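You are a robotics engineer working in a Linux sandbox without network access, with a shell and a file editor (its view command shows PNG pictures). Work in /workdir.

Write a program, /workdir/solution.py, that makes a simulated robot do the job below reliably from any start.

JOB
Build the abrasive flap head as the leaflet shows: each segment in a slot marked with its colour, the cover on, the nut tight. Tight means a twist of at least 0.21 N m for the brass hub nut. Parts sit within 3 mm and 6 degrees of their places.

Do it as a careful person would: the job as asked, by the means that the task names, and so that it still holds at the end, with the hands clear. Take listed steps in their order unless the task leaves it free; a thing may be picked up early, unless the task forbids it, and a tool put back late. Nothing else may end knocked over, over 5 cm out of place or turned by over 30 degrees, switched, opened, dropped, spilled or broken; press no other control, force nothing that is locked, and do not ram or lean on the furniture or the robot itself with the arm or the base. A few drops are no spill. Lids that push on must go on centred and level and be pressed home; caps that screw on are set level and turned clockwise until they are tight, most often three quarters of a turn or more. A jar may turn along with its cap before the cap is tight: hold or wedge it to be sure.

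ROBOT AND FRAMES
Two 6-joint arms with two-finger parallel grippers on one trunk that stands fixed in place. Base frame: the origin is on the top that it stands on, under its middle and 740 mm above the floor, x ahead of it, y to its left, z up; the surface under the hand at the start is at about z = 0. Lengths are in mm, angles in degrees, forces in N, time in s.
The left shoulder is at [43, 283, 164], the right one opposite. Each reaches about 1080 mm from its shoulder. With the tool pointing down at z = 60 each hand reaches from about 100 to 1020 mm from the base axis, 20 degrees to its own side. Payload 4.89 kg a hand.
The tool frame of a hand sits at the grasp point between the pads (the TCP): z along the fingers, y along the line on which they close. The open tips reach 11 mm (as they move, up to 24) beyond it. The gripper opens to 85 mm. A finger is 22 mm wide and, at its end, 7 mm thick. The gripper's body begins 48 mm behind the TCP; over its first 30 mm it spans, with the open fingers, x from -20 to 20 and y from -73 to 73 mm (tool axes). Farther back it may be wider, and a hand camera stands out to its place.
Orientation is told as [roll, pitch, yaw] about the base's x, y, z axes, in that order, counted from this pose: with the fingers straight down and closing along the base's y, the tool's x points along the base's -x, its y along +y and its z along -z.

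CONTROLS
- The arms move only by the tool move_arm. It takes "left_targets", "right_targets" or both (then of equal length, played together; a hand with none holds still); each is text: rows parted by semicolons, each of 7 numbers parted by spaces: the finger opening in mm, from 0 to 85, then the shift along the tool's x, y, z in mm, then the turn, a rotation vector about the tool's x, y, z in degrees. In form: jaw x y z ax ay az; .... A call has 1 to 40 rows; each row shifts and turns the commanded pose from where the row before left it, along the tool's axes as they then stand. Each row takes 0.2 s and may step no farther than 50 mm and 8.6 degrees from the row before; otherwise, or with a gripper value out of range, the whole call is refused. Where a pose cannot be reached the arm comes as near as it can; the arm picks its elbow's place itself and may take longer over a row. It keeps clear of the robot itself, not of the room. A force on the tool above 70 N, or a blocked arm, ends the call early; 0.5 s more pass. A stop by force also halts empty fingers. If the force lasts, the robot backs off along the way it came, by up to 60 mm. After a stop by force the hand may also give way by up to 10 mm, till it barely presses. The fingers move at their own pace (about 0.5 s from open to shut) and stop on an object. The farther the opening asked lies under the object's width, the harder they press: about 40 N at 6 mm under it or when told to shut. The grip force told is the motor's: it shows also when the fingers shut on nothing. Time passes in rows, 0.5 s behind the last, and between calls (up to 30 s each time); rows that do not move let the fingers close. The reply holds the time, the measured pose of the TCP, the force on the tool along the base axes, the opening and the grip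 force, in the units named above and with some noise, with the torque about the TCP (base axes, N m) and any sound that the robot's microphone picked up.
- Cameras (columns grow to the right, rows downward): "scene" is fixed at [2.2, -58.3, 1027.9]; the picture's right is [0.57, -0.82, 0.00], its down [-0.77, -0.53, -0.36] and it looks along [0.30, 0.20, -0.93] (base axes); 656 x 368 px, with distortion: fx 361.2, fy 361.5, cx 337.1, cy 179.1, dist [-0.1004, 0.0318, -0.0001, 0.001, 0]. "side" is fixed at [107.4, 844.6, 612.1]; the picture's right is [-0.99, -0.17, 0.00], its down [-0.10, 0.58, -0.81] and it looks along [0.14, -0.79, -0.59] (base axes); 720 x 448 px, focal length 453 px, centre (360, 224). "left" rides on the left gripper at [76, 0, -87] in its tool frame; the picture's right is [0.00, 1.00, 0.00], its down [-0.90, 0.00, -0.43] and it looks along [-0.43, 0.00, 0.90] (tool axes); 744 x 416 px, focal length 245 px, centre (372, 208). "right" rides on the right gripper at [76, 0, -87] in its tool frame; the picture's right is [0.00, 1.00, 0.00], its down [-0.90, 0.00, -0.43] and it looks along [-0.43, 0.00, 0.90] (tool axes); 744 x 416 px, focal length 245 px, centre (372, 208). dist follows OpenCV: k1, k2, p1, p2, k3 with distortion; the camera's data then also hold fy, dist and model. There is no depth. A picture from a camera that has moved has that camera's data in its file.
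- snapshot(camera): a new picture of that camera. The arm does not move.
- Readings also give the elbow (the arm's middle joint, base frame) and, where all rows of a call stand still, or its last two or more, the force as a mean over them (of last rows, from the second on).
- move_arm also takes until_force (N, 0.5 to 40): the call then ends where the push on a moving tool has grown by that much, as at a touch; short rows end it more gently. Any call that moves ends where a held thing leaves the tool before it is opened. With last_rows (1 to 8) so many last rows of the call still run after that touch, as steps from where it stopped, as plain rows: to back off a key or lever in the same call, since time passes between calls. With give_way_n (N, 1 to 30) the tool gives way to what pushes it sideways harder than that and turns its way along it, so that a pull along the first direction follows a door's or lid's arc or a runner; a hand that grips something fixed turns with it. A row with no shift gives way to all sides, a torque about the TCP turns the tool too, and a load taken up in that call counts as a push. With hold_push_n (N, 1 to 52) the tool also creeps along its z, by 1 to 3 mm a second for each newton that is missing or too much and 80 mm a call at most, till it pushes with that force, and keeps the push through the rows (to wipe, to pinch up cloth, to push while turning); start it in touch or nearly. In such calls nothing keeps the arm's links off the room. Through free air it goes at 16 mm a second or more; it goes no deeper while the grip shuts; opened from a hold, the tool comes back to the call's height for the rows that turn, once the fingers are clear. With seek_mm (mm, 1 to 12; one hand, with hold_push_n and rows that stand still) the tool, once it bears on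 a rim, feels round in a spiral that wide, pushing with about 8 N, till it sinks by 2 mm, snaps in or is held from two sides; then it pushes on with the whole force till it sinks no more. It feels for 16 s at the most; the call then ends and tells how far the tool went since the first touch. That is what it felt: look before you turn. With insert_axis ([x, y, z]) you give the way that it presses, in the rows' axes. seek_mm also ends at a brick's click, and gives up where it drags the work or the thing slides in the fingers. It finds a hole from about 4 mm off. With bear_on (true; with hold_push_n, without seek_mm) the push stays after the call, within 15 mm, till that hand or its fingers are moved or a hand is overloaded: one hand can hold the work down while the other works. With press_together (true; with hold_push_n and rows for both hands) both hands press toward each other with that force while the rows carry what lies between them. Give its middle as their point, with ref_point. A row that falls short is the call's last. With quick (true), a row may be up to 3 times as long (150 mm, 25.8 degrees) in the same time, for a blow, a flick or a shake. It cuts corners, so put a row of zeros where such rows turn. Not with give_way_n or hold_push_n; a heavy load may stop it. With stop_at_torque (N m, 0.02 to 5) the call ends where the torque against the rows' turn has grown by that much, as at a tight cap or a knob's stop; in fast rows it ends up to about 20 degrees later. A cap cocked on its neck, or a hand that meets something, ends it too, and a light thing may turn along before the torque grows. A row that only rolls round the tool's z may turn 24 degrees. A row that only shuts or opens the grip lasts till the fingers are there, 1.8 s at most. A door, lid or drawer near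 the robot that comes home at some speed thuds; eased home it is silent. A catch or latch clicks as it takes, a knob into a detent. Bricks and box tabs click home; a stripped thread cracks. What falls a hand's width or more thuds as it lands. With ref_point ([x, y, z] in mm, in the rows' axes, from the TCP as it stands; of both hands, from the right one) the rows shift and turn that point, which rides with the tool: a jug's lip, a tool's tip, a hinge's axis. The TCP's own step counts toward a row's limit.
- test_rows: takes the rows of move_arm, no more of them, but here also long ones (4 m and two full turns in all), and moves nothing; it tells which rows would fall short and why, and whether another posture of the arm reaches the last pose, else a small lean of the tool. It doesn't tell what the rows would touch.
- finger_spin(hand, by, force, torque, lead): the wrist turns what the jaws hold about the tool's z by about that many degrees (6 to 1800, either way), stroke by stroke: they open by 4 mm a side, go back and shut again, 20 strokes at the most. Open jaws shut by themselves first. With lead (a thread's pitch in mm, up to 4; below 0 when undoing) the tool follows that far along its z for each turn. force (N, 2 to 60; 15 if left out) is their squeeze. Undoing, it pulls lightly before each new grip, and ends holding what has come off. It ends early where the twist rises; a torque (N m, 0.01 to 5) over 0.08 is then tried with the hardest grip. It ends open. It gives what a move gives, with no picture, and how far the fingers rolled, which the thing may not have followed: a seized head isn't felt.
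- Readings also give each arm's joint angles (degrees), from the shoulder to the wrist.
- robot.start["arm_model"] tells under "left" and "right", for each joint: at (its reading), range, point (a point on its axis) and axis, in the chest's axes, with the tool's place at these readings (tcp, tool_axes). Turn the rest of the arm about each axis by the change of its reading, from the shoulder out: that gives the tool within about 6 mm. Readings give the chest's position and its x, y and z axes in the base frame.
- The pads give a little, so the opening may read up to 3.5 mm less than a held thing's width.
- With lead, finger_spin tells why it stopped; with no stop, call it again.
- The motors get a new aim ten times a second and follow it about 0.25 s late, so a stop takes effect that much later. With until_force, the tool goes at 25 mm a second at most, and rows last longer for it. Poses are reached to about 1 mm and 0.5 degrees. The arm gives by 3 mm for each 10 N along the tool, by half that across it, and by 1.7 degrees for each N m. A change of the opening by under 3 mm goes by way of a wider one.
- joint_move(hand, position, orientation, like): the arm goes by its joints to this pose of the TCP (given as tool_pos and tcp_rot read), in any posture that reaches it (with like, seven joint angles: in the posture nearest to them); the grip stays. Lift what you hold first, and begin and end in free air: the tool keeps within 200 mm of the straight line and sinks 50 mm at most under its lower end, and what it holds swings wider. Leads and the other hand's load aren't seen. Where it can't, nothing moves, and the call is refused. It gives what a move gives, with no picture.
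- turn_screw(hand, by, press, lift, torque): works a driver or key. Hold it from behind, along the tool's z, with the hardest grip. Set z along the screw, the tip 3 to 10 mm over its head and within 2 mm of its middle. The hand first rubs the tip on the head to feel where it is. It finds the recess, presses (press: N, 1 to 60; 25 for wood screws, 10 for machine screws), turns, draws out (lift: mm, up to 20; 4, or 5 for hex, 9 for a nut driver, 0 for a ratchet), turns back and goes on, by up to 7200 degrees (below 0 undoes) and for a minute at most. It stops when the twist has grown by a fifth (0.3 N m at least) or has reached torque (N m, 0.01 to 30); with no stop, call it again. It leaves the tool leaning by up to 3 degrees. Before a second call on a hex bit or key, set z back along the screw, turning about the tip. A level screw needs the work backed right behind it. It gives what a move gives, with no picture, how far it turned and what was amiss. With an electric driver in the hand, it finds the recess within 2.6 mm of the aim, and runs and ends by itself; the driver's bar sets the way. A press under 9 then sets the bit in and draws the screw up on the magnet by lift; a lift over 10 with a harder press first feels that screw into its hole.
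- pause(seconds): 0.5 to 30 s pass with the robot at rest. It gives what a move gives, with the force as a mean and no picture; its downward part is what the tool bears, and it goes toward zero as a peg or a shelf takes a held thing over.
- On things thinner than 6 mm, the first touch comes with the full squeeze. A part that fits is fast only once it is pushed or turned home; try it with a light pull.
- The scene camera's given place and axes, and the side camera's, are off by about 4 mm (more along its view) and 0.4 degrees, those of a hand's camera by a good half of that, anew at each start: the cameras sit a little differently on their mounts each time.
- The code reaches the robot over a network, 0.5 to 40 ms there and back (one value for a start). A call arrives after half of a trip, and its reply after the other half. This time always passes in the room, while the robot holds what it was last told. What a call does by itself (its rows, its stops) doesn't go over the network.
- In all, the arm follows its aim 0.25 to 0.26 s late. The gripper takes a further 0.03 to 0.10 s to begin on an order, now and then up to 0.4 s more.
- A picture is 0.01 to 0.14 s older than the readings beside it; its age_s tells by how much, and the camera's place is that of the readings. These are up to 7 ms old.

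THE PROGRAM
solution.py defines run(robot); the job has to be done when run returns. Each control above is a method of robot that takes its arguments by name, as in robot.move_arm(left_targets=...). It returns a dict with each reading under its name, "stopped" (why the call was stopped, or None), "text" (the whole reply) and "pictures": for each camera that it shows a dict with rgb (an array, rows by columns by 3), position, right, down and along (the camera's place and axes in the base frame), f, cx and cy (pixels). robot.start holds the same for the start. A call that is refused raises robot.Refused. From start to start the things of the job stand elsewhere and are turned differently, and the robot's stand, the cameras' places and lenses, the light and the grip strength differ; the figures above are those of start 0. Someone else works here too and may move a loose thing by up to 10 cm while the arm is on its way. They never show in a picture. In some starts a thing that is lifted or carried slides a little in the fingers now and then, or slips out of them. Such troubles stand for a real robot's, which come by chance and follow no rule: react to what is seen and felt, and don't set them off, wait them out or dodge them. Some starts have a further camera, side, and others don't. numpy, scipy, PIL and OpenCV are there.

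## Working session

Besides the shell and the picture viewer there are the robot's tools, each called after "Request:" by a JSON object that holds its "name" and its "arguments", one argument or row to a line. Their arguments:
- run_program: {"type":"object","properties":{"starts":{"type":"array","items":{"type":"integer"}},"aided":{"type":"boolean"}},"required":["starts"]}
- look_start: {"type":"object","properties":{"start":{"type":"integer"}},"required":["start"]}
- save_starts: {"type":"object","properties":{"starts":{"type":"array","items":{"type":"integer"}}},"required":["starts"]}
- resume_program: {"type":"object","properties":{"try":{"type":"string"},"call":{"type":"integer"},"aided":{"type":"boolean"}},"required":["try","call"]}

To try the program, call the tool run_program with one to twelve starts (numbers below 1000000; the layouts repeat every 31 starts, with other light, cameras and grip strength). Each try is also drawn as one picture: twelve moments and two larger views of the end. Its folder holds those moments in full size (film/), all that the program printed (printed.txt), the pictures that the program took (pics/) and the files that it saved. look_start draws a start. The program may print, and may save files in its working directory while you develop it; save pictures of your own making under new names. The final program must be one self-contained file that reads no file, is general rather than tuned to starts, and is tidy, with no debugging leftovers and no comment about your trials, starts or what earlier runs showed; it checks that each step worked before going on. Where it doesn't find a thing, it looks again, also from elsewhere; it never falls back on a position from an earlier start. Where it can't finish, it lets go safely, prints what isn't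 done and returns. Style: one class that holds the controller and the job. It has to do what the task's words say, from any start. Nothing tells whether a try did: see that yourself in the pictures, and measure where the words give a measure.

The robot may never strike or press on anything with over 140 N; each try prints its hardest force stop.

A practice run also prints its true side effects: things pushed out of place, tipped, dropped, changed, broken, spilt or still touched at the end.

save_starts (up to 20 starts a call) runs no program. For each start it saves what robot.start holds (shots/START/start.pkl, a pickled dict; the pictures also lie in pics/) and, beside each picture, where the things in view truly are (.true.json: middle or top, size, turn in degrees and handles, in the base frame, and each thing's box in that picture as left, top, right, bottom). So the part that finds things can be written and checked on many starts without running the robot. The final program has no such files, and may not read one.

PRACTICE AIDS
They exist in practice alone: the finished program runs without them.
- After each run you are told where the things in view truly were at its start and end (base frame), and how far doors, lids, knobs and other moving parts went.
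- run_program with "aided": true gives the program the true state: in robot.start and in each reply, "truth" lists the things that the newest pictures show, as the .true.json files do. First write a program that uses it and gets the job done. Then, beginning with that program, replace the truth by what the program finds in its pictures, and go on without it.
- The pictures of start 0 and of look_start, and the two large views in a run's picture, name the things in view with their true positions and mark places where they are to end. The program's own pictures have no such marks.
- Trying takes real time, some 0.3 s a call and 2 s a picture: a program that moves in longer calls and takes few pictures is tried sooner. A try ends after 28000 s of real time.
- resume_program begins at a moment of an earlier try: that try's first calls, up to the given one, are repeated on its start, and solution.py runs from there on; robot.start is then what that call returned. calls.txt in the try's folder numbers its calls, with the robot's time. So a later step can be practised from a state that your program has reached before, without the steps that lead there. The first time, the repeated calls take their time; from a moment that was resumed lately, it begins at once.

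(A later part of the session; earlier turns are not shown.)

Request:
{"name": "run_program", "arguments": {
  "starts": [186,190,204,206,207,212,189,193,198,208,214,187]
}}

```text
start 186: the program ran to its end; ended at 952 s after 569 calls; force stops 0; side effects: none; picture: runs/045_start186/film.png
truly, at the start (base frame, mm): slotted hub middle [165.0, 49.0, 40.0], turned 140.0 degrees; coarse abrasive segment middle [298.0, 401.0, 20.0], turned 112.0 degrees; medium abrasive segment middle [296.0, 258.0, 20.0], turned -180.0 degrees; fine abrasive segment middle [179.0, 385.0, 6.0], turned -6.0 degrees; coarse abrasive segment middle [362.0, -49.0, 20.0], turned 160.0 degrees; medium abrasive segment middle [193.0, 440.0, 6.0], turned 128.0 degrees; fine abrasive segment middle [436.0, -177.0, 20.0], turned 105.0 degrees; coarse abrasive segment middle [331.0, 57.0, 20.0], turned 52.0 degrees; medium abrasive segment middle [134.0, -204.0, 20.0], turned 62.0 degrees; fine abrasive segment middle [317.0, -286.0, 20.0], turned 126.0 degrees; hub cover middle [142.0, -102.0, 8.0], turned -157.0 degrees; brass hub nut middle [338.0, 183.0, 9.0], turned 89.0 degrees; flap head leaflet middle [574.0, 83.0, 133.0], turned -94.0 degrees; ribbed block middle [220.0, 253.0, 10.0], turned -90.0 degrees
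truly, at the end (base frame, mm): slotted hub middle [166.0, 50.0, 40.0], turned 136.0 degrees; coarse abrasive segment middle [197.0, 81.0, 30.0], turned 45.0 degrees; medium abrasive segment middle [127.0, 30.0, 30.0], turned -154.0 degrees; fine abrasive segment middle [210.0, 54.0, 30.0], turned 6.0 degrees; coarse abrasive segment middle [124.0, 60.0, 30.0], turned 166.0 degrees; medium abrasive segment middle [170.0, 93.0, 30.0], turned 85.0 degrees; fine abrasive segment middle [148.0, 10.0, 30.0], turned -114.0 degrees; coarse abrasive segment middle [179.0, 8.0, 30.0], turned -73.0 degrees; medium abrasive segment middle [203.0, 25.0, 30.0], turned -34.0 degrees; fine abrasive segment middle [141.0, 85.0, 30.0], turned 127.0 degrees; hub cover middle [166.0, 50.0, 58.0], turned 144.0 degrees; brass hub nut middle [166.0, 50.0, 75.0], turned -129.0 degrees
The flap head is built. The nut took a twist of 0.39 N m.

start 190: the program ran to its end; ended at 773 s after 490 calls; force stops 0; side effects: none; picture: runs/045_start190/film.png
truly, at the start (base frame, mm): slotted hub middle [129.0, -91.0, 40.0], turned -64.0 degrees; coarse abrasive segment middle [303.0, 68.0, 20.0], turned 22.0 degrees; medium abrasive segment middle [251.0, -161.0, 20.0], turned -134.0 degrees; fine abrasive segment middle [160.0, 73.0, 20.0], turned -25.0 degrees; coarse abrasive segment middle [394.0, -87.0, 20.0], turned -23.0 degrees; medium abrasive segment middle [367.0, 215.0, 20.0], turned 132.0 degrees; fine abrasive segment middle [316.0, -383.0, 20.0], turned 169.0 degrees; coarse abrasive segment middle [142.0, 188.0, 20.0], turned -71.0 degrees; medium abrasive segment middle [133.0, -206.0, 20.0], turned 23.0 degrees; fine abrasive segment middle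 [266.0, -240.0, 20.0], turned -77.0 degrees; hub cover middle [379.0, -241.0, 8.0], turned -154.0 degrees; brass hub nut middle [332.0, -2.0, 9.0], turned 40.0 degrees; flap head leaflet middle [601.0, -75.0, 133.0], turned -87.0 degrees
truly, at the end (base frame, mm): slotted hub middle [169.0, -69.0, 40.0], turned -64.0 degrees; coarse abrasive segment middle [129.0, -89.0, 30.0], turned -155.0 degrees; medium abrasive segment middle [150.0, -110.0, 30.0], turned -115.0 degrees; fine abrasive segment middle [181.0, -111.0, 30.0], turned -75.0 degrees; coarse abrasive segment middle [205.0, -95.0, 30.0], turned -35.0 degrees; medium abrasive segment middle [144.0, -34.0, 30.0], turned 125.0 degrees; fine abrasive segment middle [127.0, -58.0, 30.0], turned 166.0 degrees; coarse abrasive segment middle [172.0, -25.0, 30.0], turned 85.0 degrees; medium abrasive segment middle [213.0, -65.0, 30.0], turned 5.0 degrees; fine abrasive segment middle [200.0, -38.0, 30.0], turned 45.0 degrees; hub cover middle [168.0, -69.0, 58.0], turned -8.0 degrees; brass hub nut middle [169.0, -69.0, 75.0], turned 60.0 degrees
The flap head is built. The nut took a twist of 0.35 N m.

start 204: the program ran to its end; ended at 1031 s after 624 calls; force stops 0; side effects: none; picture: runs/045_start204/film.png
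truly, at the start (base frame, mm): slotted hub middle [100.0, 118.0, 40.0], turned 106.0 degrees; coarse abrasive segment middle [406.0, 323.0, 20.0], turned 51.0 degrees; medium abrasive segment middle [176.0, 316.0, 20.0], turned -76.0 degrees; fine abrasive segment middle [406.0, 254.0, 20.0], turned -15.0 degrees; coarse abrasive segment middle [312.0, -122.0, 20.0], turned -5.0 degrees; medium abrasive segment middle [332.0, 348.0, 20.0], turned 150.0 degrees; fine abrasive segment middle [169.0, -8.0, 20.0], turned 58.0 degrees; coarse abrasive segment middle [321.0, 437.0, 20.0], turned 173.0 degrees; medium abrasive segment middle [156.0, -182.0, 20.0], turned -64.0 degrees; fine abrasive segment middle [355.0, 56.0, 20.0], turned 123.0 degrees; hub cover middle [322.0, -221.0, 8.0], turned -107.0 degrees; brass hub nut middle [98.0, 225.0, 9.0], turned -15.0 degrees; flap head leaflet middle [560.0, 93.0, 133.0], turned -87.0 degrees; ribbed block middle [230.0, 360.0, 10.0], turned -90.0 degrees
truly, at the end (base frame, mm): slotted hub middle [143.0, 77.0, 40.0], turned 93.0 degrees; coarse abrasive segment middle [118.0, 114.0, 30.0], turned 123.0 degrees; medium abrasive segment middle [101.0, 89.0, 30.0], turned 164.0 degrees; fine abrasive segment middle [148.0, 120.0, 30.0], turned 84.0 degrees; coarse abrasive segment middle [186.0, 78.0, 30.0], turned 3.0 degrees; medium abrasive segment middle [175.0, 106.0, 30.0], turned 44.0 degrees; fine abrasive segment middle [178.0, 49.0, 30.0], turned -41.0 degrees; coarse abrasive segment middle [123.0, 38.0, 30.0], turned -118.0 degrees; medium abrasive segment middle [152.0, 34.0, 30.0], turned -80.0 degrees; fine abrasive segment middle [103.0, 59.0, 30.0], turned -157.0 degrees; hub cover middle [143.0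, 77.0, 58.0], turned 153.0 degrees; brass hub nut middle [143.0, 77.0, 75.0], turned 18.0 degrees
Looking again: a part has slipped out of the fingers
The flap head is built. The nut took a twist of 0.34 N m.

start 206: the program ran to its end; ended at 1105 s after 689 calls; force stops 0; side effects: none; picture: runs/045_start206/film.png
truly, at the start (base frame, mm): slotted hub middle [135.0, -1.0, 40.0], turned 81.0 degrees; coarse abrasive segment middle [414.0, 222.0, 20.0], turned -123.0 degrees; medium abrasive segment middle [231.0, -90.0, 20.0], turned -175.0 degrees; fine abrasive segment middle [371.0, 318.0, 20.0], turned 154.0 degrees; coarse abrasive segment middle [390.0, 72.0, 20.0], turned 85.0 degrees; medium abrasive segment middle [250.0, 426.0, 20.0], turned 34.0 degrees; fine abrasive segment middle [239.0, -338.0, 20.0], turned -38.0 degrees; coarse abrasive segment middle [298.0, 313.0, 20.0], turned 14.0 degrees; medium abrasive segment middle [413.0, -110.0, 20.0], turned 124.0 degrees; fine abrasive segment middle [305.0, -265.0, 20.0], turned -53.0 degrees; hub cover middle [399.0, -208.0, 8.0], turned -175.0 degrees; brass hub nut middle [413.0, 154.0, 9.0], turned 65.0 degrees; flap head leaflet middle [579.0, -41.0, 133.0], turned -94.0 degrees; ribbed block middle [230.0, 260.0, 10.0], turned -90.0 degrees
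truly, at the end (base frame, mm): slotted hub middle [168.0, 23.0, 40.0], turned 73.0 degrees; coarse abrasive segment middle [158.0, 66.0, 30.0], turned 103.0 degrees; medium abrasive segment middle [133.0, 50.0, 30.0], turned 143.0 degrees; fine abrasive segment middle [188.0, 62.0, 30.0], turned 63.0 degrees; coarse abrasive segment middle [210.0, 10.0, 30.0], turned -15.0 degrees; medium abrasive segment middle [163.0, -20.0, 30.0], turned -97.0 degrees; fine abrasive segment middle [192.0, -14.0, 30.0], turned -57.0 degrees; coarse abrasive segment middle [135.0, -8.0, 30.0], turned -136.0 degrees; medium abrasive segment middle [208.0, 40.0, 30.0], turned 23.0 degrees; fine abrasive segment middle [124.0, 21.0, 30.0], turned -177.0 degrees; hub cover middle [168.0, 22.0, 58.0], turned 8.0 degrees; brass hub nut middle [168.0, 23.0, 75.0], turned 156.0 degrees
Looking again: a part has slipped out of the fingers
Looking again: a part has slipped out of the fingers
Looking again: a part has slipped out of the fingers
The flap head is built. The nut took a twist of 0.33 N m.

start 207: the program ran to its end; ended at 1095 s after 640 calls; force stops 0; side effects: none; picture: runs/045_start207/film.png
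truly, at the start (base frame, mm): slotted hub middle [167.0, 76.0, 40.0], turned -57.0 degrees; coarse abrasive segment middle [350.0, 364.0, 20.0], turned -16.0 degrees; medium abrasive segment middle [309.0, -39.0, 20.0], turned -80.0 degrees; fine abrasive segment middle [290.0, 523.0, 20.0], turned -88.0 degrees; coarse abrasive segment middle [264.0, 207.0, 20.0], turned -144.0 degrees; medium abrasive segment middle [384.0, 196.0, 20.0], turned 145.0 degrees; fine abrasive segment middle [331.0, 135.0, 20.0], turned 106.0 degrees; coarse abrasive segment middle [158.0, 529.0, 6.0], turned 47.0 degrees; medium abrasive segment middle [87.0, -216.0, 20.0], turned -65.0 degrees; fine abrasive segment middle [349.0, -196.0, 20.0], turned -130.0 degrees; hub cover middle [291.0, -115.0, 8.0], turned 2.0 degrees; brass hub nut middle [374.0, 417.0, 9.0], turned -172.0 degrees; flap head leaflet middle [606.0, 136.0, 133.0], turned -92.0 degrees; ribbed block middle [206.0, 393.0, 10.0], turned -90.0 degrees; ribbed block middle [165.0, -141.0, 10.0], turned -110.0 degrees
truly, at the end (base frame, mm): slotted hub middle [168.0, 76.0, 40.0], turned -63.0 degrees; coarse abrasive segment middle [170.0, 121.0, 30.0], turned 87.0 degrees; medium abrasive segment middle [152.0, 36.0, 30.0], turned -112.0 degrees; fine abrasive segment middle [197.0, 108.0, 30.0], turned 48.0 degrees; coarse abrasive segment middle [129.0, 55.0, 30.0], turned -152.0 degrees; medium abrasive segment middle [211.0, 83.0, 30.0], turned 8.0 degrees; fine abrasive segment middle [125.0, 86.0, 30.0], turned 167.0 degrees; coarse abrasive segment middle [205.0, 52.0, 30.0], turned -33.0 degrees; medium abrasive segment middle [142.0, 111.0, 30.0], turned 126.0 degrees; fine abrasive segment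 middle [181.0, 35.0, 30.0], turned -72.0 degrees; hub cover middle [168.0, 77.0, 58.0], turned 164.0 degrees; brass hub nut middle [168.0, 76.0, 75.0], turned -121.0 degrees
Looking again: a part has slipped out of the fingers
The flap head is built. The nut took a twist of 0.36 N m.

start 212: the program ran to its end; ended at 1038 s after 592 calls; force stops 0; side effects: none; picture: runs/045_start212/film.png
truly, at the start (base frame, mm): slotted hub middle [163.0, -89.0, 40.0], turned -24.0 degrees; coarse abrasive segment middle [220.0, 160.0, 11.0], turned 61.0 degrees; medium abrasive segment middle [276.0, -201.0, 20.0], turned -171.0 degrees; fine abrasive segment middle [426.0, 108.0, 20.0], turned 139.0 degrees; coarse abrasive segment middle [305.0, -343.0, 20.0], turned 73.0 degrees; medium abrasive segment middle [375.0, 210.0, 20.0], turned 8.0 degrees; fine abrasive segment middle [403.0, -160.0, 20.0], turned 155.0 degrees; coarse abrasive segment middle [363.0, -76.0, 20.0], turned 103.0 degrees; fine abrasive segment middle [387.0, -214.0, 20.0], turned -28.0 degrees; hub cover middle [406.0, 27.0, 8.0], turned 75.0 degrees; brass hub nut middle [129.0, 305.0, 9.0], turned -81.0 degrees; flap head leaflet middle [592.0, -104.0, 133.0], turned -99.0 degrees; ribbed block middle [230.0, -320.0, 10.0], turned -90.0 degrees; ribbed block middle [284.0, 158.0, 10.0], turned -86.0 degrees
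truly, at the end (base frame, mm): slotted hub middle [163.0, -87.0, 40.0], turned -25.0 degrees; coarse abrasive segment middle [144.0, -126.0, 30.0], turned -115.0 degrees; medium abrasive segment middle [174.0, -129.0, 30.0], turned -75.0 degrees; fine abrasive segment middle [167.0, -44.0, 30.0], turned 85.0 degrees; coarse abrasive segment middle [138.0, -50.0, 30.0], turned 125.0 degrees; medium abrasive segment middle [121.0, -75.0, 30.0], turned 165.0 degrees; fine abrasive segment middle [199.0, -113.0, 30.0], turned -35.0 degrees; coarse abrasive segment middle [207.0, -83.0, 30.0], turned 5.0 degrees; medium abrasive segment middle [195.0, -57.0, 30.0], turned 44.0 degrees; fine abrasive segment middle [124.0, -106.0, 30.0], turned -155.0 degrees; hub cover middle [163.0, -88.0, 58.0], turned 155.0 degrees; brass hub nut middle [163.0, -87.0, 75.0], turned 139.0 degrees
The flap head is built. The nut took a twist of 0.37 N m.

start 189: the program ran to its end; ended at 975 s after 575 calls; force stops 0; side effects: none; picture: runs/045_start189/film.png
truly, at the start (base frame, mm): slotted hub middle [383.0, 4.0, 40.0], turned 92.0 degrees; coarse abrasive segment middle [208.0, 398.0, 20.0], turned -4.0 degrees; medium abrasive segment middle [412.0, 192.0, 20.0], turned 45.0 degrees; fine abrasive segment middle [167.0, 83.0, 12.0], turned 140.0 degrees; coarse abrasive segment middle [437.0, -103.0, 20.0], turned -105.0 degrees; medium abrasive segment middle [363.0, 168.0, 20.0], turned 68.0 degrees; fine abrasive segment middle [343.0, -291.0, 20.0], turned 117.0 degrees; coarse abrasive segment middle [299.0, 421.0, 20.0], turned 153.0 degrees; medium abrasive segment middle [150.0, -54.0, 20.0], turned -137.0 degrees; fine abrasive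 segment middle [133.0, -267.0, 20.0], turned 17.0 degrees; hub cover middle [51.0, -91.0, 8.0], turned 84.0 degrees; brass hub nut middle [277.0, 155.0, 9.0], turned 139.0 degrees; flap head leaflet middle [577.0, -25.0, 133.0], turned -94.0 degrees
truly, at the end (base frame, mm): slotted hub middle [382.0, 6.0, 40.0], turned 80.0 degrees; coarse abrasive segment middle [424.0, -1.0, 30.0], turned -9.0 degrees; medium abrasive segment middle [421.0, 28.0, 30.0], turned 30.0 degrees; fine abrasive segment middle [410.0, -27.0, 30.0], turned -50.0 degrees; coarse abrasive segment middle [353.0, -27.0, 30.0], turned -131.0 degrees; medium abrasive segment middle [344.0, 28.0, 30.0], turned 150.0 degrees; fine abrasive segment middle [338.0, -1.0, 30.0], turned -170.0 degrees; coarse abrasive segment middle [366.0, 47.0, 30.0], turned 110.0 degrees; medium abrasive segment middle [382.0, -38.0, 30.0], turned -90.0 degrees; fine abrasive segment middle [397.0, 48.0, 30.0], turned 70.0 degrees; hub cover middle [382.0, 7.0, 58.0], turned -13.0 degrees; brass hub nut middle [382.0, 6.0, 75.0], turned -119.0 degrees
The flap head is built. The nut took a twist of 0.35 N m.

start 193: the program ran to its end; ended at 812 s after 501 calls; force stops 0; side effects: none; picture: runs/045_start193/film.png
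truly, at the start (base frame, mm): slotted hub middle [218.0, -42.0, 40.0], turned -89.0 degrees; coarse abrasive segment middle [252.0, 101.0, 20.0], turned 0.0 degrees; medium abrasive segment middle [250.0, 290.0, 20.0], turned 133.0 degrees; fine abrasive segment middle [316.0, 153.0, 20.0], turned -157.0 degrees; coarse abrasive segment middle [168.0, -369.0, 32.0], turned 75.0 degrees; medium abrasive segment middle [165.0, 58.0, 20.0], turned 159.0 degrees; fine abrasive segment middle [322.0, 14.0, 20.0], turned 0.0 degrees; coarse abrasive segment middle [103.0, 174.0, 20.0], turned 119.0 degrees; medium abrasive segment middle [220.0, -189.0, 20.0], turned -69.0 degrees; fine abrasive segment middle [371.0, -108.0, 20.0], turned 72.0 degrees; hub cover middle [64.0, -131.0, 8.0], turned 65.0 degrees; brass hub nut middle [364.0, 280.0, 9.0], turned -73.0 degrees; flap head leaflet middle [532.0, -11.0, 133.0], turned -97.0 degrees; ribbed block middle [187.0, -295.0, 10.0], turned -84.0 degrees
truly, at the end (base frame, mm): slotted hub middle [219.0, -42.0, 40.0], turned -92.0 degrees; coarse abrasive segment middle [242.0, -6.0, 30.0], turned 59.0 degrees; medium abrasive segment middle [186.0, -70.0, 30.0], turned -141.0 degrees; fine abrasive segment middle [211.0, -85.0, 30.0], turned -102.0 degrees; coarse abrasive segment middle [241.0, -81.0, 30.0], turned -61.0 degrees; medium abrasive segment middle [260.0, -59.0, 30.0], turned -22.0 degrees; fine abrasive segment middle [261.0, -30.0, 30.0], turned 15.0 degrees; coarse abrasive segment middle [176.0, -41.0, 30.0], turned 178.0 degrees; medium abrasive segment middle [213.0, 1.0, 30.0], turned 99.0 degrees; fine abrasive segment middle [186.0, -13.0, 30.0], turned 139.0 degrees; hub cover middle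 [219.0, -42.0, 58.0], turned -86.0 degrees; brass hub nut middle [219.0, -42.0, 75.0], turned 83.0 degrees
The flap head is built. The nut took a twist of 0.34 N m.

start 198: the program ran to its end; ended at 1049 s after 631 calls; force stops 0; side effects: none; picture: runs/045_start198/film.png
truly, at the start (base frame, mm): slotted hub middle [361.0, -45.0, 40.0], turned -4.0 degrees; coarse abrasive segment middle [278.0, 6.0, 20.0], turned 88.0 degrees; medium abrasive segment middle [343.0, -195.0, 20.0], turned -59.0 degrees; fine abrasive segment middle [421.0, 90.0, 20.0], turned 69.0 degrees; coarse abrasive segment middle [155.0, -144.0, 20.0], turned -3.0 degrees; medium abrasive segment middle [140.0, 233.0, 20.0], turned 138.0 degrees; fine abrasive segment middle [321.0, -267.0, 20.0], turned 34.0 degrees; coarse abrasive segment middle [224.0, -124.0, 20.0], turned -36.0 degrees; medium abrasive segment middle [181.0, -421.0, 11.0], turned -81.0 degrees; fine abrasive segment middle [388.0, -376.0, 20.0], turned 170.0 degrees; hub cover middle [398.0, -280.0, 8.0], turned -16.0 degrees; brass hub nut middle [206.0, -57.0, 9.0], turned 146.0 degrees; flap head leaflet middle [581.0, -198.0, 133.0], turned -85.0 degrees; ribbed block middle [230.0, -320.0, 10.0], turned -90.0 degrees
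truly, at the end (base frame, mm): slotted hub middle [366.0, -44.0, 40.0], turned -24.0 degrees; coarse abrasive segment middle [349.0, -84.0, 30.0], turned -114.0 degrees; medium abrasive segment middle [323.0, -33.0, 30.0], turned 166.0 degrees; fine abrasive segment middle [404.0, -68.0, 30.0], turned -33.0 degrees; coarse abrasive segment middle [410.0, -39.0, 30.0], turned 6.0 degrees; medium abrasive segment middle [379.0, -86.0, 30.0], turned -73.0 degrees; fine abrasive segment middle [327.0, -64.0, 30.0], turned -154.0 degrees; coarse abrasive segment middle [340.0, -8.0, 30.0], turned 126.0 degrees; medium abrasive segment middle [397.0, -12.0, 30.0], turned 46.0 degrees; fine abrasive segment middle [370.0, -1.0, 30.0], turned 85.0 degrees; hub cover middle [366.0, -44.0, 58.0], turned -25.0 degrees; brass hub nut middle [366.0, -44.0, 75.0], turned -110.0 degrees
Looking again: a part has slipped out of the fingers
The flap head is built. The nut took a twist of 0.35 N m.

start 208: the program ran to its end; ended at 930 s after 567 calls; force stops 0; side effects: none; picture: runs/045_start208/film.png
truly, at the start (base frame, mm): slotted hub middle [322.0, 14.0, 40.0], turned 84.0 degrees; coarse abrasive segment middle [111.0, 289.0, 20.0], turned 9.0 degrees; medium abrasive segment middle [195.0, 481.0, 6.0], turned 17.0 degrees; fine abrasive segment middle [103.0, 189.0, 20.0], turned -56.0 degrees; coarse abrasive segment middle [366.0, -138.0, 20.0], turned 165.0 degrees; medium abrasive segment middle [221.0, 3.0, 20.0], turned 119.0 degrees; fine abrasive segment middle [124.0, -55.0, 20.0], turned 92.0 degrees; coarse abrasive segment middle [319.0, 123.0, 20.0], turned 25.0 degrees; medium abrasive segment middle [301.0, -121.0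, 20.0], turned -143.0 degrees; fine abrasive segment middle [217.0, -292.0, 20.0], turned 16.0 degrees; hub cover middle [-48.0, -113.0, 8.0], turned -94.0 degrees; brass hub nut middle [226.0, 152.0, 9.0], turned -93.0 degrees; flap head leaflet middle [537.0, -10.0, 133.0], turned -99.0 degrees
truly, at the end (base frame, mm): slotted hub middle [323.0, 13.0, 40.0], turned 48.0 degrees; coarse abrasive segment middle [331.0, 57.0, 30.0], turned 79.0 degrees; medium abrasive segment middle [300.0, -24.0, 30.0], turned -120.0 degrees; fine abrasive segment middle [357.0, 40.0, 30.0], turned 38.0 degrees; coarse abrasive segment middle [355.0, -16.0, 30.0], turned -42.0 degrees; medium abrasive segment middle [367.0, 11.0, 30.0], turned -4.0 degrees; fine abrasive segment middle [281.0, 30.0, 30.0], turned 158.0 degrees; coarse abrasive segment middle [282.0, -1.0, 30.0], turned -162.0 degrees; medium abrasive segment middle [302.0, 53.0, 30.0], turned 117.0 degrees; fine abrasive segment middle [329.0, -30.0, 30.0], turned -82.0 degrees; hub cover middle [323.0, 14.0, 58.0], turned 105.0 degrees; brass hub nut middle [323.0, 13.0, 75.0], turned 157.0 degrees
The flap head is built. The nut took a twist of 0.35 N m.

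start 214: the program ran to its end; ended at 1611 s after 934 calls; force stops 0; side effects: none; picture: runs/045_start214/film.png
truly, at the start (base frame, mm): slotted hub middle [369.0, -72.0, 40.0], turned -165.0 degrees; coarse abrasive segment middle [387.0, 226.0, 20.0], turned 124.0 degrees; medium abrasive segment middle [168.0, 68.0, 20.0], turned -120.0 degrees; fine abrasive segment middle [304.0, 344.0, 6.0], turned 124.0 degrees; coarse abrasive segment middle [254.0, -61.0, 20.0], turned -96.0 degrees; medium abrasive segment middle [301.0, 51.0, 20.0], turned 132.0 degrees; fine abrasive segment middle [228.0, -158.0, 20.0], turned -21.0 degrees; coarse abrasive segment middle [262.0, 99.0, 10.0], turned 69.0 degrees; medium abrasive segment middle [298.0, -321.0, 20.0], turned 136.0 degrees; fine abrasive segment middle [143.0, -109.0, 20.0], turned -93.0 degrees; hub cover middle [317.0, -213.0, 8.0], turned -164.0 degrees; brass hub nut middle [409.0, 117.0, 9.0], turned -95.0 degrees; flap head leaflet middle [593.0, -118.0, 133.0], turned -95.0 degrees; ribbed block middle [240.0, 237.0, 10.0], turned -84.0 degrees
truly, at the end (base frame, mm): slotted hub middle [372.0, -73.0, 40.0], turned -174.0 degrees; coarse abrasive segment middle [367.0, -30.0, 30.0], turned 97.0 degrees; medium abrasive segment middle [340.0, -43.0, 30.0], turned 137.0 degrees; fine abrasive segment middle [396.0, -37.0, 30.0], turned 57.0 degrees; coarse abrasive segment middle [412.0, -90.0, 30.0], turned -24.0 degrees; medium abrasive segment middle [413.0, -61.0, 30.0], turned 16.0 degrees; fine abrasive segment middle [328.0, -70.0, 30.0], turned 176.0 degrees; coarse abrasive segment middle [336.0, -99.0, 30.0], turned -143.0 degrees; medium abrasive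 segment middle [361.0, -115.0, 30.0], turned -105.0 degrees; fine abrasive segment middle [391.0, -112.0, 30.0], turned -64.0 degrees; hub cover middle [371.0, -73.0, 58.0], turned 157.0 degrees; brass hub nut middle [372.0, -73.0, 75.0], turned -2.0 degrees
Looking again: a part has slipped out of the fingers
Looking again: a part has slipped out of the fingers
Looking again: a part has slipped out of the fingers
Looking again: a part has slipped out of the fingers
The flap head is built. The nut took a twist of 0.37 N m.

start 187: the program ran to its end; ended at 926 s after 578 calls; force stops 0; side effects: none; picture: runs/045_start187/film.png
truly, at the start (base frame, mm): slotted hub middle [297.0, -46.0, 40.0], turned -96.0 degrees; coarse abrasive segment middle [156.0, 328.0, 6.0], turned 43.0 degrees; medium abrasive segment middle [131.0, -78.0, 20.0], turned 39.0 degrees; fine abrasive segment middle [314.0, 286.0, 20.0], turned 12.0 degrees; coarse abrasive segment middle [343.0, -244.0, 20.0], turned -16.0 degrees; medium abrasive segment middle [133.0, 157.0, 20.0], turned 33.0 degrees; fine abrasive segment middle [186.0, 105.0, 20.0], turned -34.0 degrees; coarse abrasive segment middle [341.0, 109.0, 20.0], turned -148.0 degrees; medium abrasive segment middle [140.0, -303.0, 20.0], turned 51.0 degrees; fine abrasive segment middle [269.0, -339.0, 20.0], turned 180.0 degrees; hub cover middle [437.0, -187.0, 8.0], turned 162.0 degrees; brass hub nut middle [205.0, 459.0, 9.0], turned -65.0 degrees; flap head leaflet middle [547.0, 108.0, 133.0], turned -70.0 degrees; ribbed block middle [237.0, -246.0, 10.0], turned -87.0 degrees; ribbed block middle [230.0, 260.0, 10.0], turned -90.0 degrees
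truly, at the end (base frame, mm): slotted hub middle [366.0, -57.0, 40.0], turned -108.0 degrees; coarse abrasive segment middle [399.0, -28.0, 30.0], turned 42.0 degrees; medium abrasive segment middle [401.0, -84.0, 30.0], turned -38.0 degrees; fine abrasive segment middle [410.0, -55.0, 30.0], turned 3.0 degrees; coarse abrasive segment middle [376.0, -100.0, 30.0], turned -76.0 degrees; medium abrasive segment middle [372.0, -13.0, 30.0], turned 83.0 degrees; fine abrasive segment middle [346.0, -96.0, 30.0], turned -118.0 degrees; coarse abrasive segment middle [324.0, -44.0, 30.0], turned 163.0 degrees; medium abrasive segment middle [325.0, -74.0, 30.0], turned -158.0 degrees; fine abrasive segment middle [343.0, -20.0, 30.0], turned 123.0 degrees; hub cover middle [366.0, -57.0, 58.0], turned 175.0 degrees; brass hub nut middle [366.0, -57.0, 75.0], turned -89.0 degrees
The flap head is built. The nut took a twist of 0.34 N m.
```

```bash
cd /workdir && cp solution.py final_045.py; ls runs/045_start204/ runs/045_start204/film; cat runs/045_start204/printed.txt; head -c 600 runs/045_start204/calls.txt
```

```text
runs/045_start204/:
calls.txt
film
film.png
pics
printed.txt
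solution.py

runs/045_start204/film:
00_0s.png
01_45s.png
02_82s.png
03_119s.png
04_176s.png
05_253s.png
06_320s.png
07_443s.png
08_614s.png
09_761s.png
10_894s.png
11_1031s.png
Looking again: a part has slipped out of the fingers
The flap head is built. The nut took a twist of 0.34 N m.
1 1.1 s move_arm
2 2.2 s move_arm
3 4.6 s move_arm
4 7.3 s move_arm
5 7.3 s snapshot
6 7.3 s snapshot
7 9.9 s move_arm
8 9.9 s snapshot
9 12.2 s move_arm
10 14.6 s move_arm
11 14.6 s snapshot
12 17.7 s move_arm
13 21.4 s move_arm
14 21.4 s snapshot
15 24.3 s move_arm
16 24.3 s snapshot
17 26.4 s move_arm
18 26.4 s snapshot
19 29.9 s move_arm
20 29.9 s snapshot
21 32.7 s move_arm
22 32.7 s snapshot
23 38.6 s move_arm
24 42.6 s move_arm
25 42.6 s snapshot
26 45.5 s move_arm
27 45.5 s snapshot
28 48.2 s move_arm
29 48.2 s snapshot
30 51.7 s move_arm
31 51.7 s snapshot
32 53.8 s move_arm
33 53.8 s
```

View /workdir/runs/045_start204/film.png

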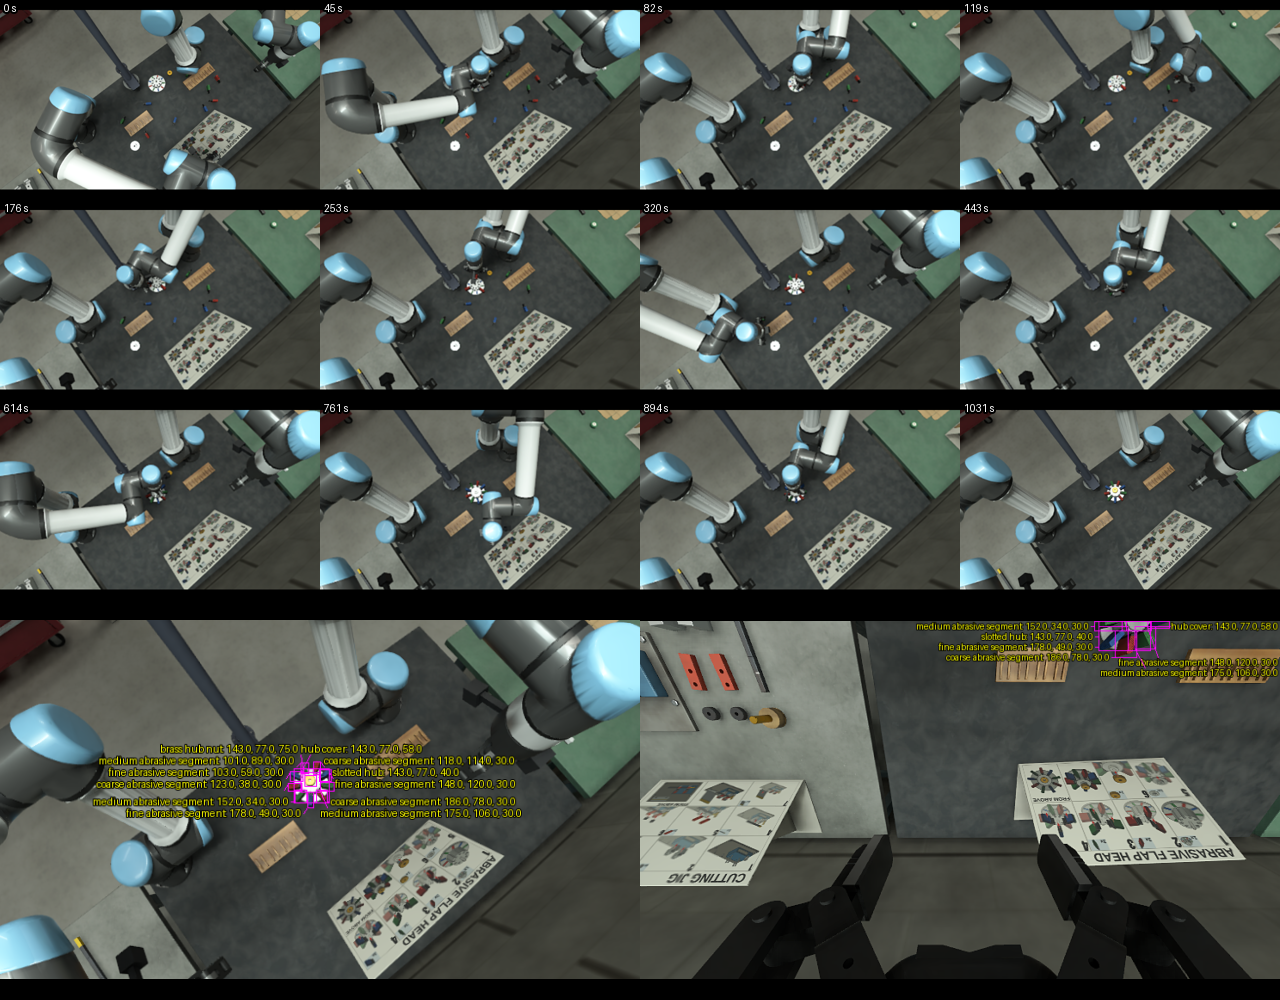

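```bash
cd /workdir && cat > dev/chk.py <<'E'
import sys, numpy as np
# line: start | hub x y yaw | 9 x (x y yaw) in order coarse, medium, fine ... | cover x y | nut x y
for line in sys.stdin:
    v=[float(t) for t in line.replace('|',' ').split()]
    if not v: continue
    s,h,seg,c,n=v[0],v[1:4],np.reshape(v[4:31],(9,3)),v[31:33],v[33:35]
    ks=[];dp=[];da=[]
    for i,(x,y,a) in enumerate(seg):
        k=int(round((a-h[2]-30)/40))%9; ks.append(k); t=np.radians(h[2]+30+40*k)
        dp.append(np.hypot(x-h[0]-43.7*np.cos(t),y-h[1]-43.7*np.sin(t))); da.append(abs((a-h[2]-30-40*k+180)%360-180))
    print(int(s),'colours ok' if all(k%3==i%3 for i,k in enumerate(ks)) and len(set(ks))==9 else 'COLOURS WRONG','worst %.1f mm %.0f deg'%(max(dp),max(da)),'cover %.1f nut %.1f'%(np.hypot(c[0]-h[0],c[1]-h[1]),np.hypot(n[0]-h[0],n[1]-h[1])))
E
python3 dev/chk.py <<'E'
186|166 50 136|197 81 45 127 30 -154 210 54 6 124 60 166 170 93 85 148 10 -114 179 8 -73 203 25 -34 141 85 127|166 50|166 50
190|169 -69 -64|129 -89 -155 150 -110 -115 181 -111 -75 205 -95 -35 144 -34 125 127 -58 166 172 -25 85 213 -65 5 200 -38 45|168 -69|169 -69
204|143 77 93|118 114 123 101 89 164 148 120 84 186 78 3 175 106 44 178 49 -41 123 38 -118 152 34 -80 103 59 -157|143 77|143 77
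206|168 23 73|158 66 103 133 50 143 188 62 63 210 10 -15 163 -20 -97 192 -14 -57 135 -8 -136 208 40 23 124 21 -177|168 22|168 23
207|168 76 -63|170 121 87 152 36 -112 197 108 48 129 55 -152 211 83 8 125 86 167 205 52 -33 142 111 126 181 35 -72|168 77|168 76
212|163 -87 -25|144 -126 -115 174 -129 -75 167 -44 85 138 -50 125 121 -75 165 199 -113 -35 207 -83 5 195 -57 44 124 -106 -155|163 -88|163 -87
189|382 6 80|424 -1 -9 421 28 30 410 -27 -50 353 -27 -131 344 28 150 338 -1 -170 366 47 110 382 -38 -90 397 48 70|382 7|382 6
193|219 -42 -92|242 -6 59 186 -70 -141 211 -85 -102 241 -81 -61 260 -59 -22 261 -30 15 176 -41 178 213 1 99 186 -13 139|219 -42|219 -42
198|366 -44 -24|349 -84 -114 323 -33 166 404 -68 -33 410 -39 6 379 -86 -73 327 -64 -154 340 -8 126 397 -12 46 370 -1 85|366 -44|366 -44
208|323 13 48|331 57 79 300 -24 -120 357 40 38 355 -16 -42 367 11 -4 281 30 158 282 -1 -162 302 53 117 329 -30 -82|323 14|323 13
214|372 -73 -174|367 -30 97 340 -43 137 396 -37 57 412 -90 -24 413 -61 16 328 -70 176 336 -99 -143 361 -115 -105 391 -112 -64|371 -73|372 -73
187|366 -57 -108|399 -28 42 401 -84 -38 410 -55 3 376 -100 -76 372 -13 83 346 -96 -118 324 -44 163 325 -74 -158 343 -20 123|366 -57|366 -57
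E
```

```text
186 colours ok worst 1.1 mm 1 deg cover 0.0 nut 0.0
190 colours ok worst 1.6 mm 1 deg cover 1.0 nut 0.0
204 colours ok worst 1.7 mm 4 deg cover 0.0 nut 0.0
206 colours ok worst 1.6 mm 2 deg cover 1.0 nut 0.0
207 colours ok worst 1.7 mm 1 deg cover 1.0 nut 0.0
212 colours ok worst 1.4 mm 1 deg cover 1.0 nut 0.0
189 colours ok worst 1.2 mm 1 deg cover 1.0 nut 0.0
193 colours ok worst 1.8 mm 3 deg cover 0.0 nut 0.0
198 colours ok worst 1.8 mm 1 deg cover 0.0 nut 0.0
208 colours ok worst 1.7 mm 2 deg cover 1.0 nut 0.0
214 colours ok worst 1.0 mm 1 deg cover 1.0 nut 0.0
187 colours ok worst 0.9 mm 2 deg cover 0.0 nut 0.0
```

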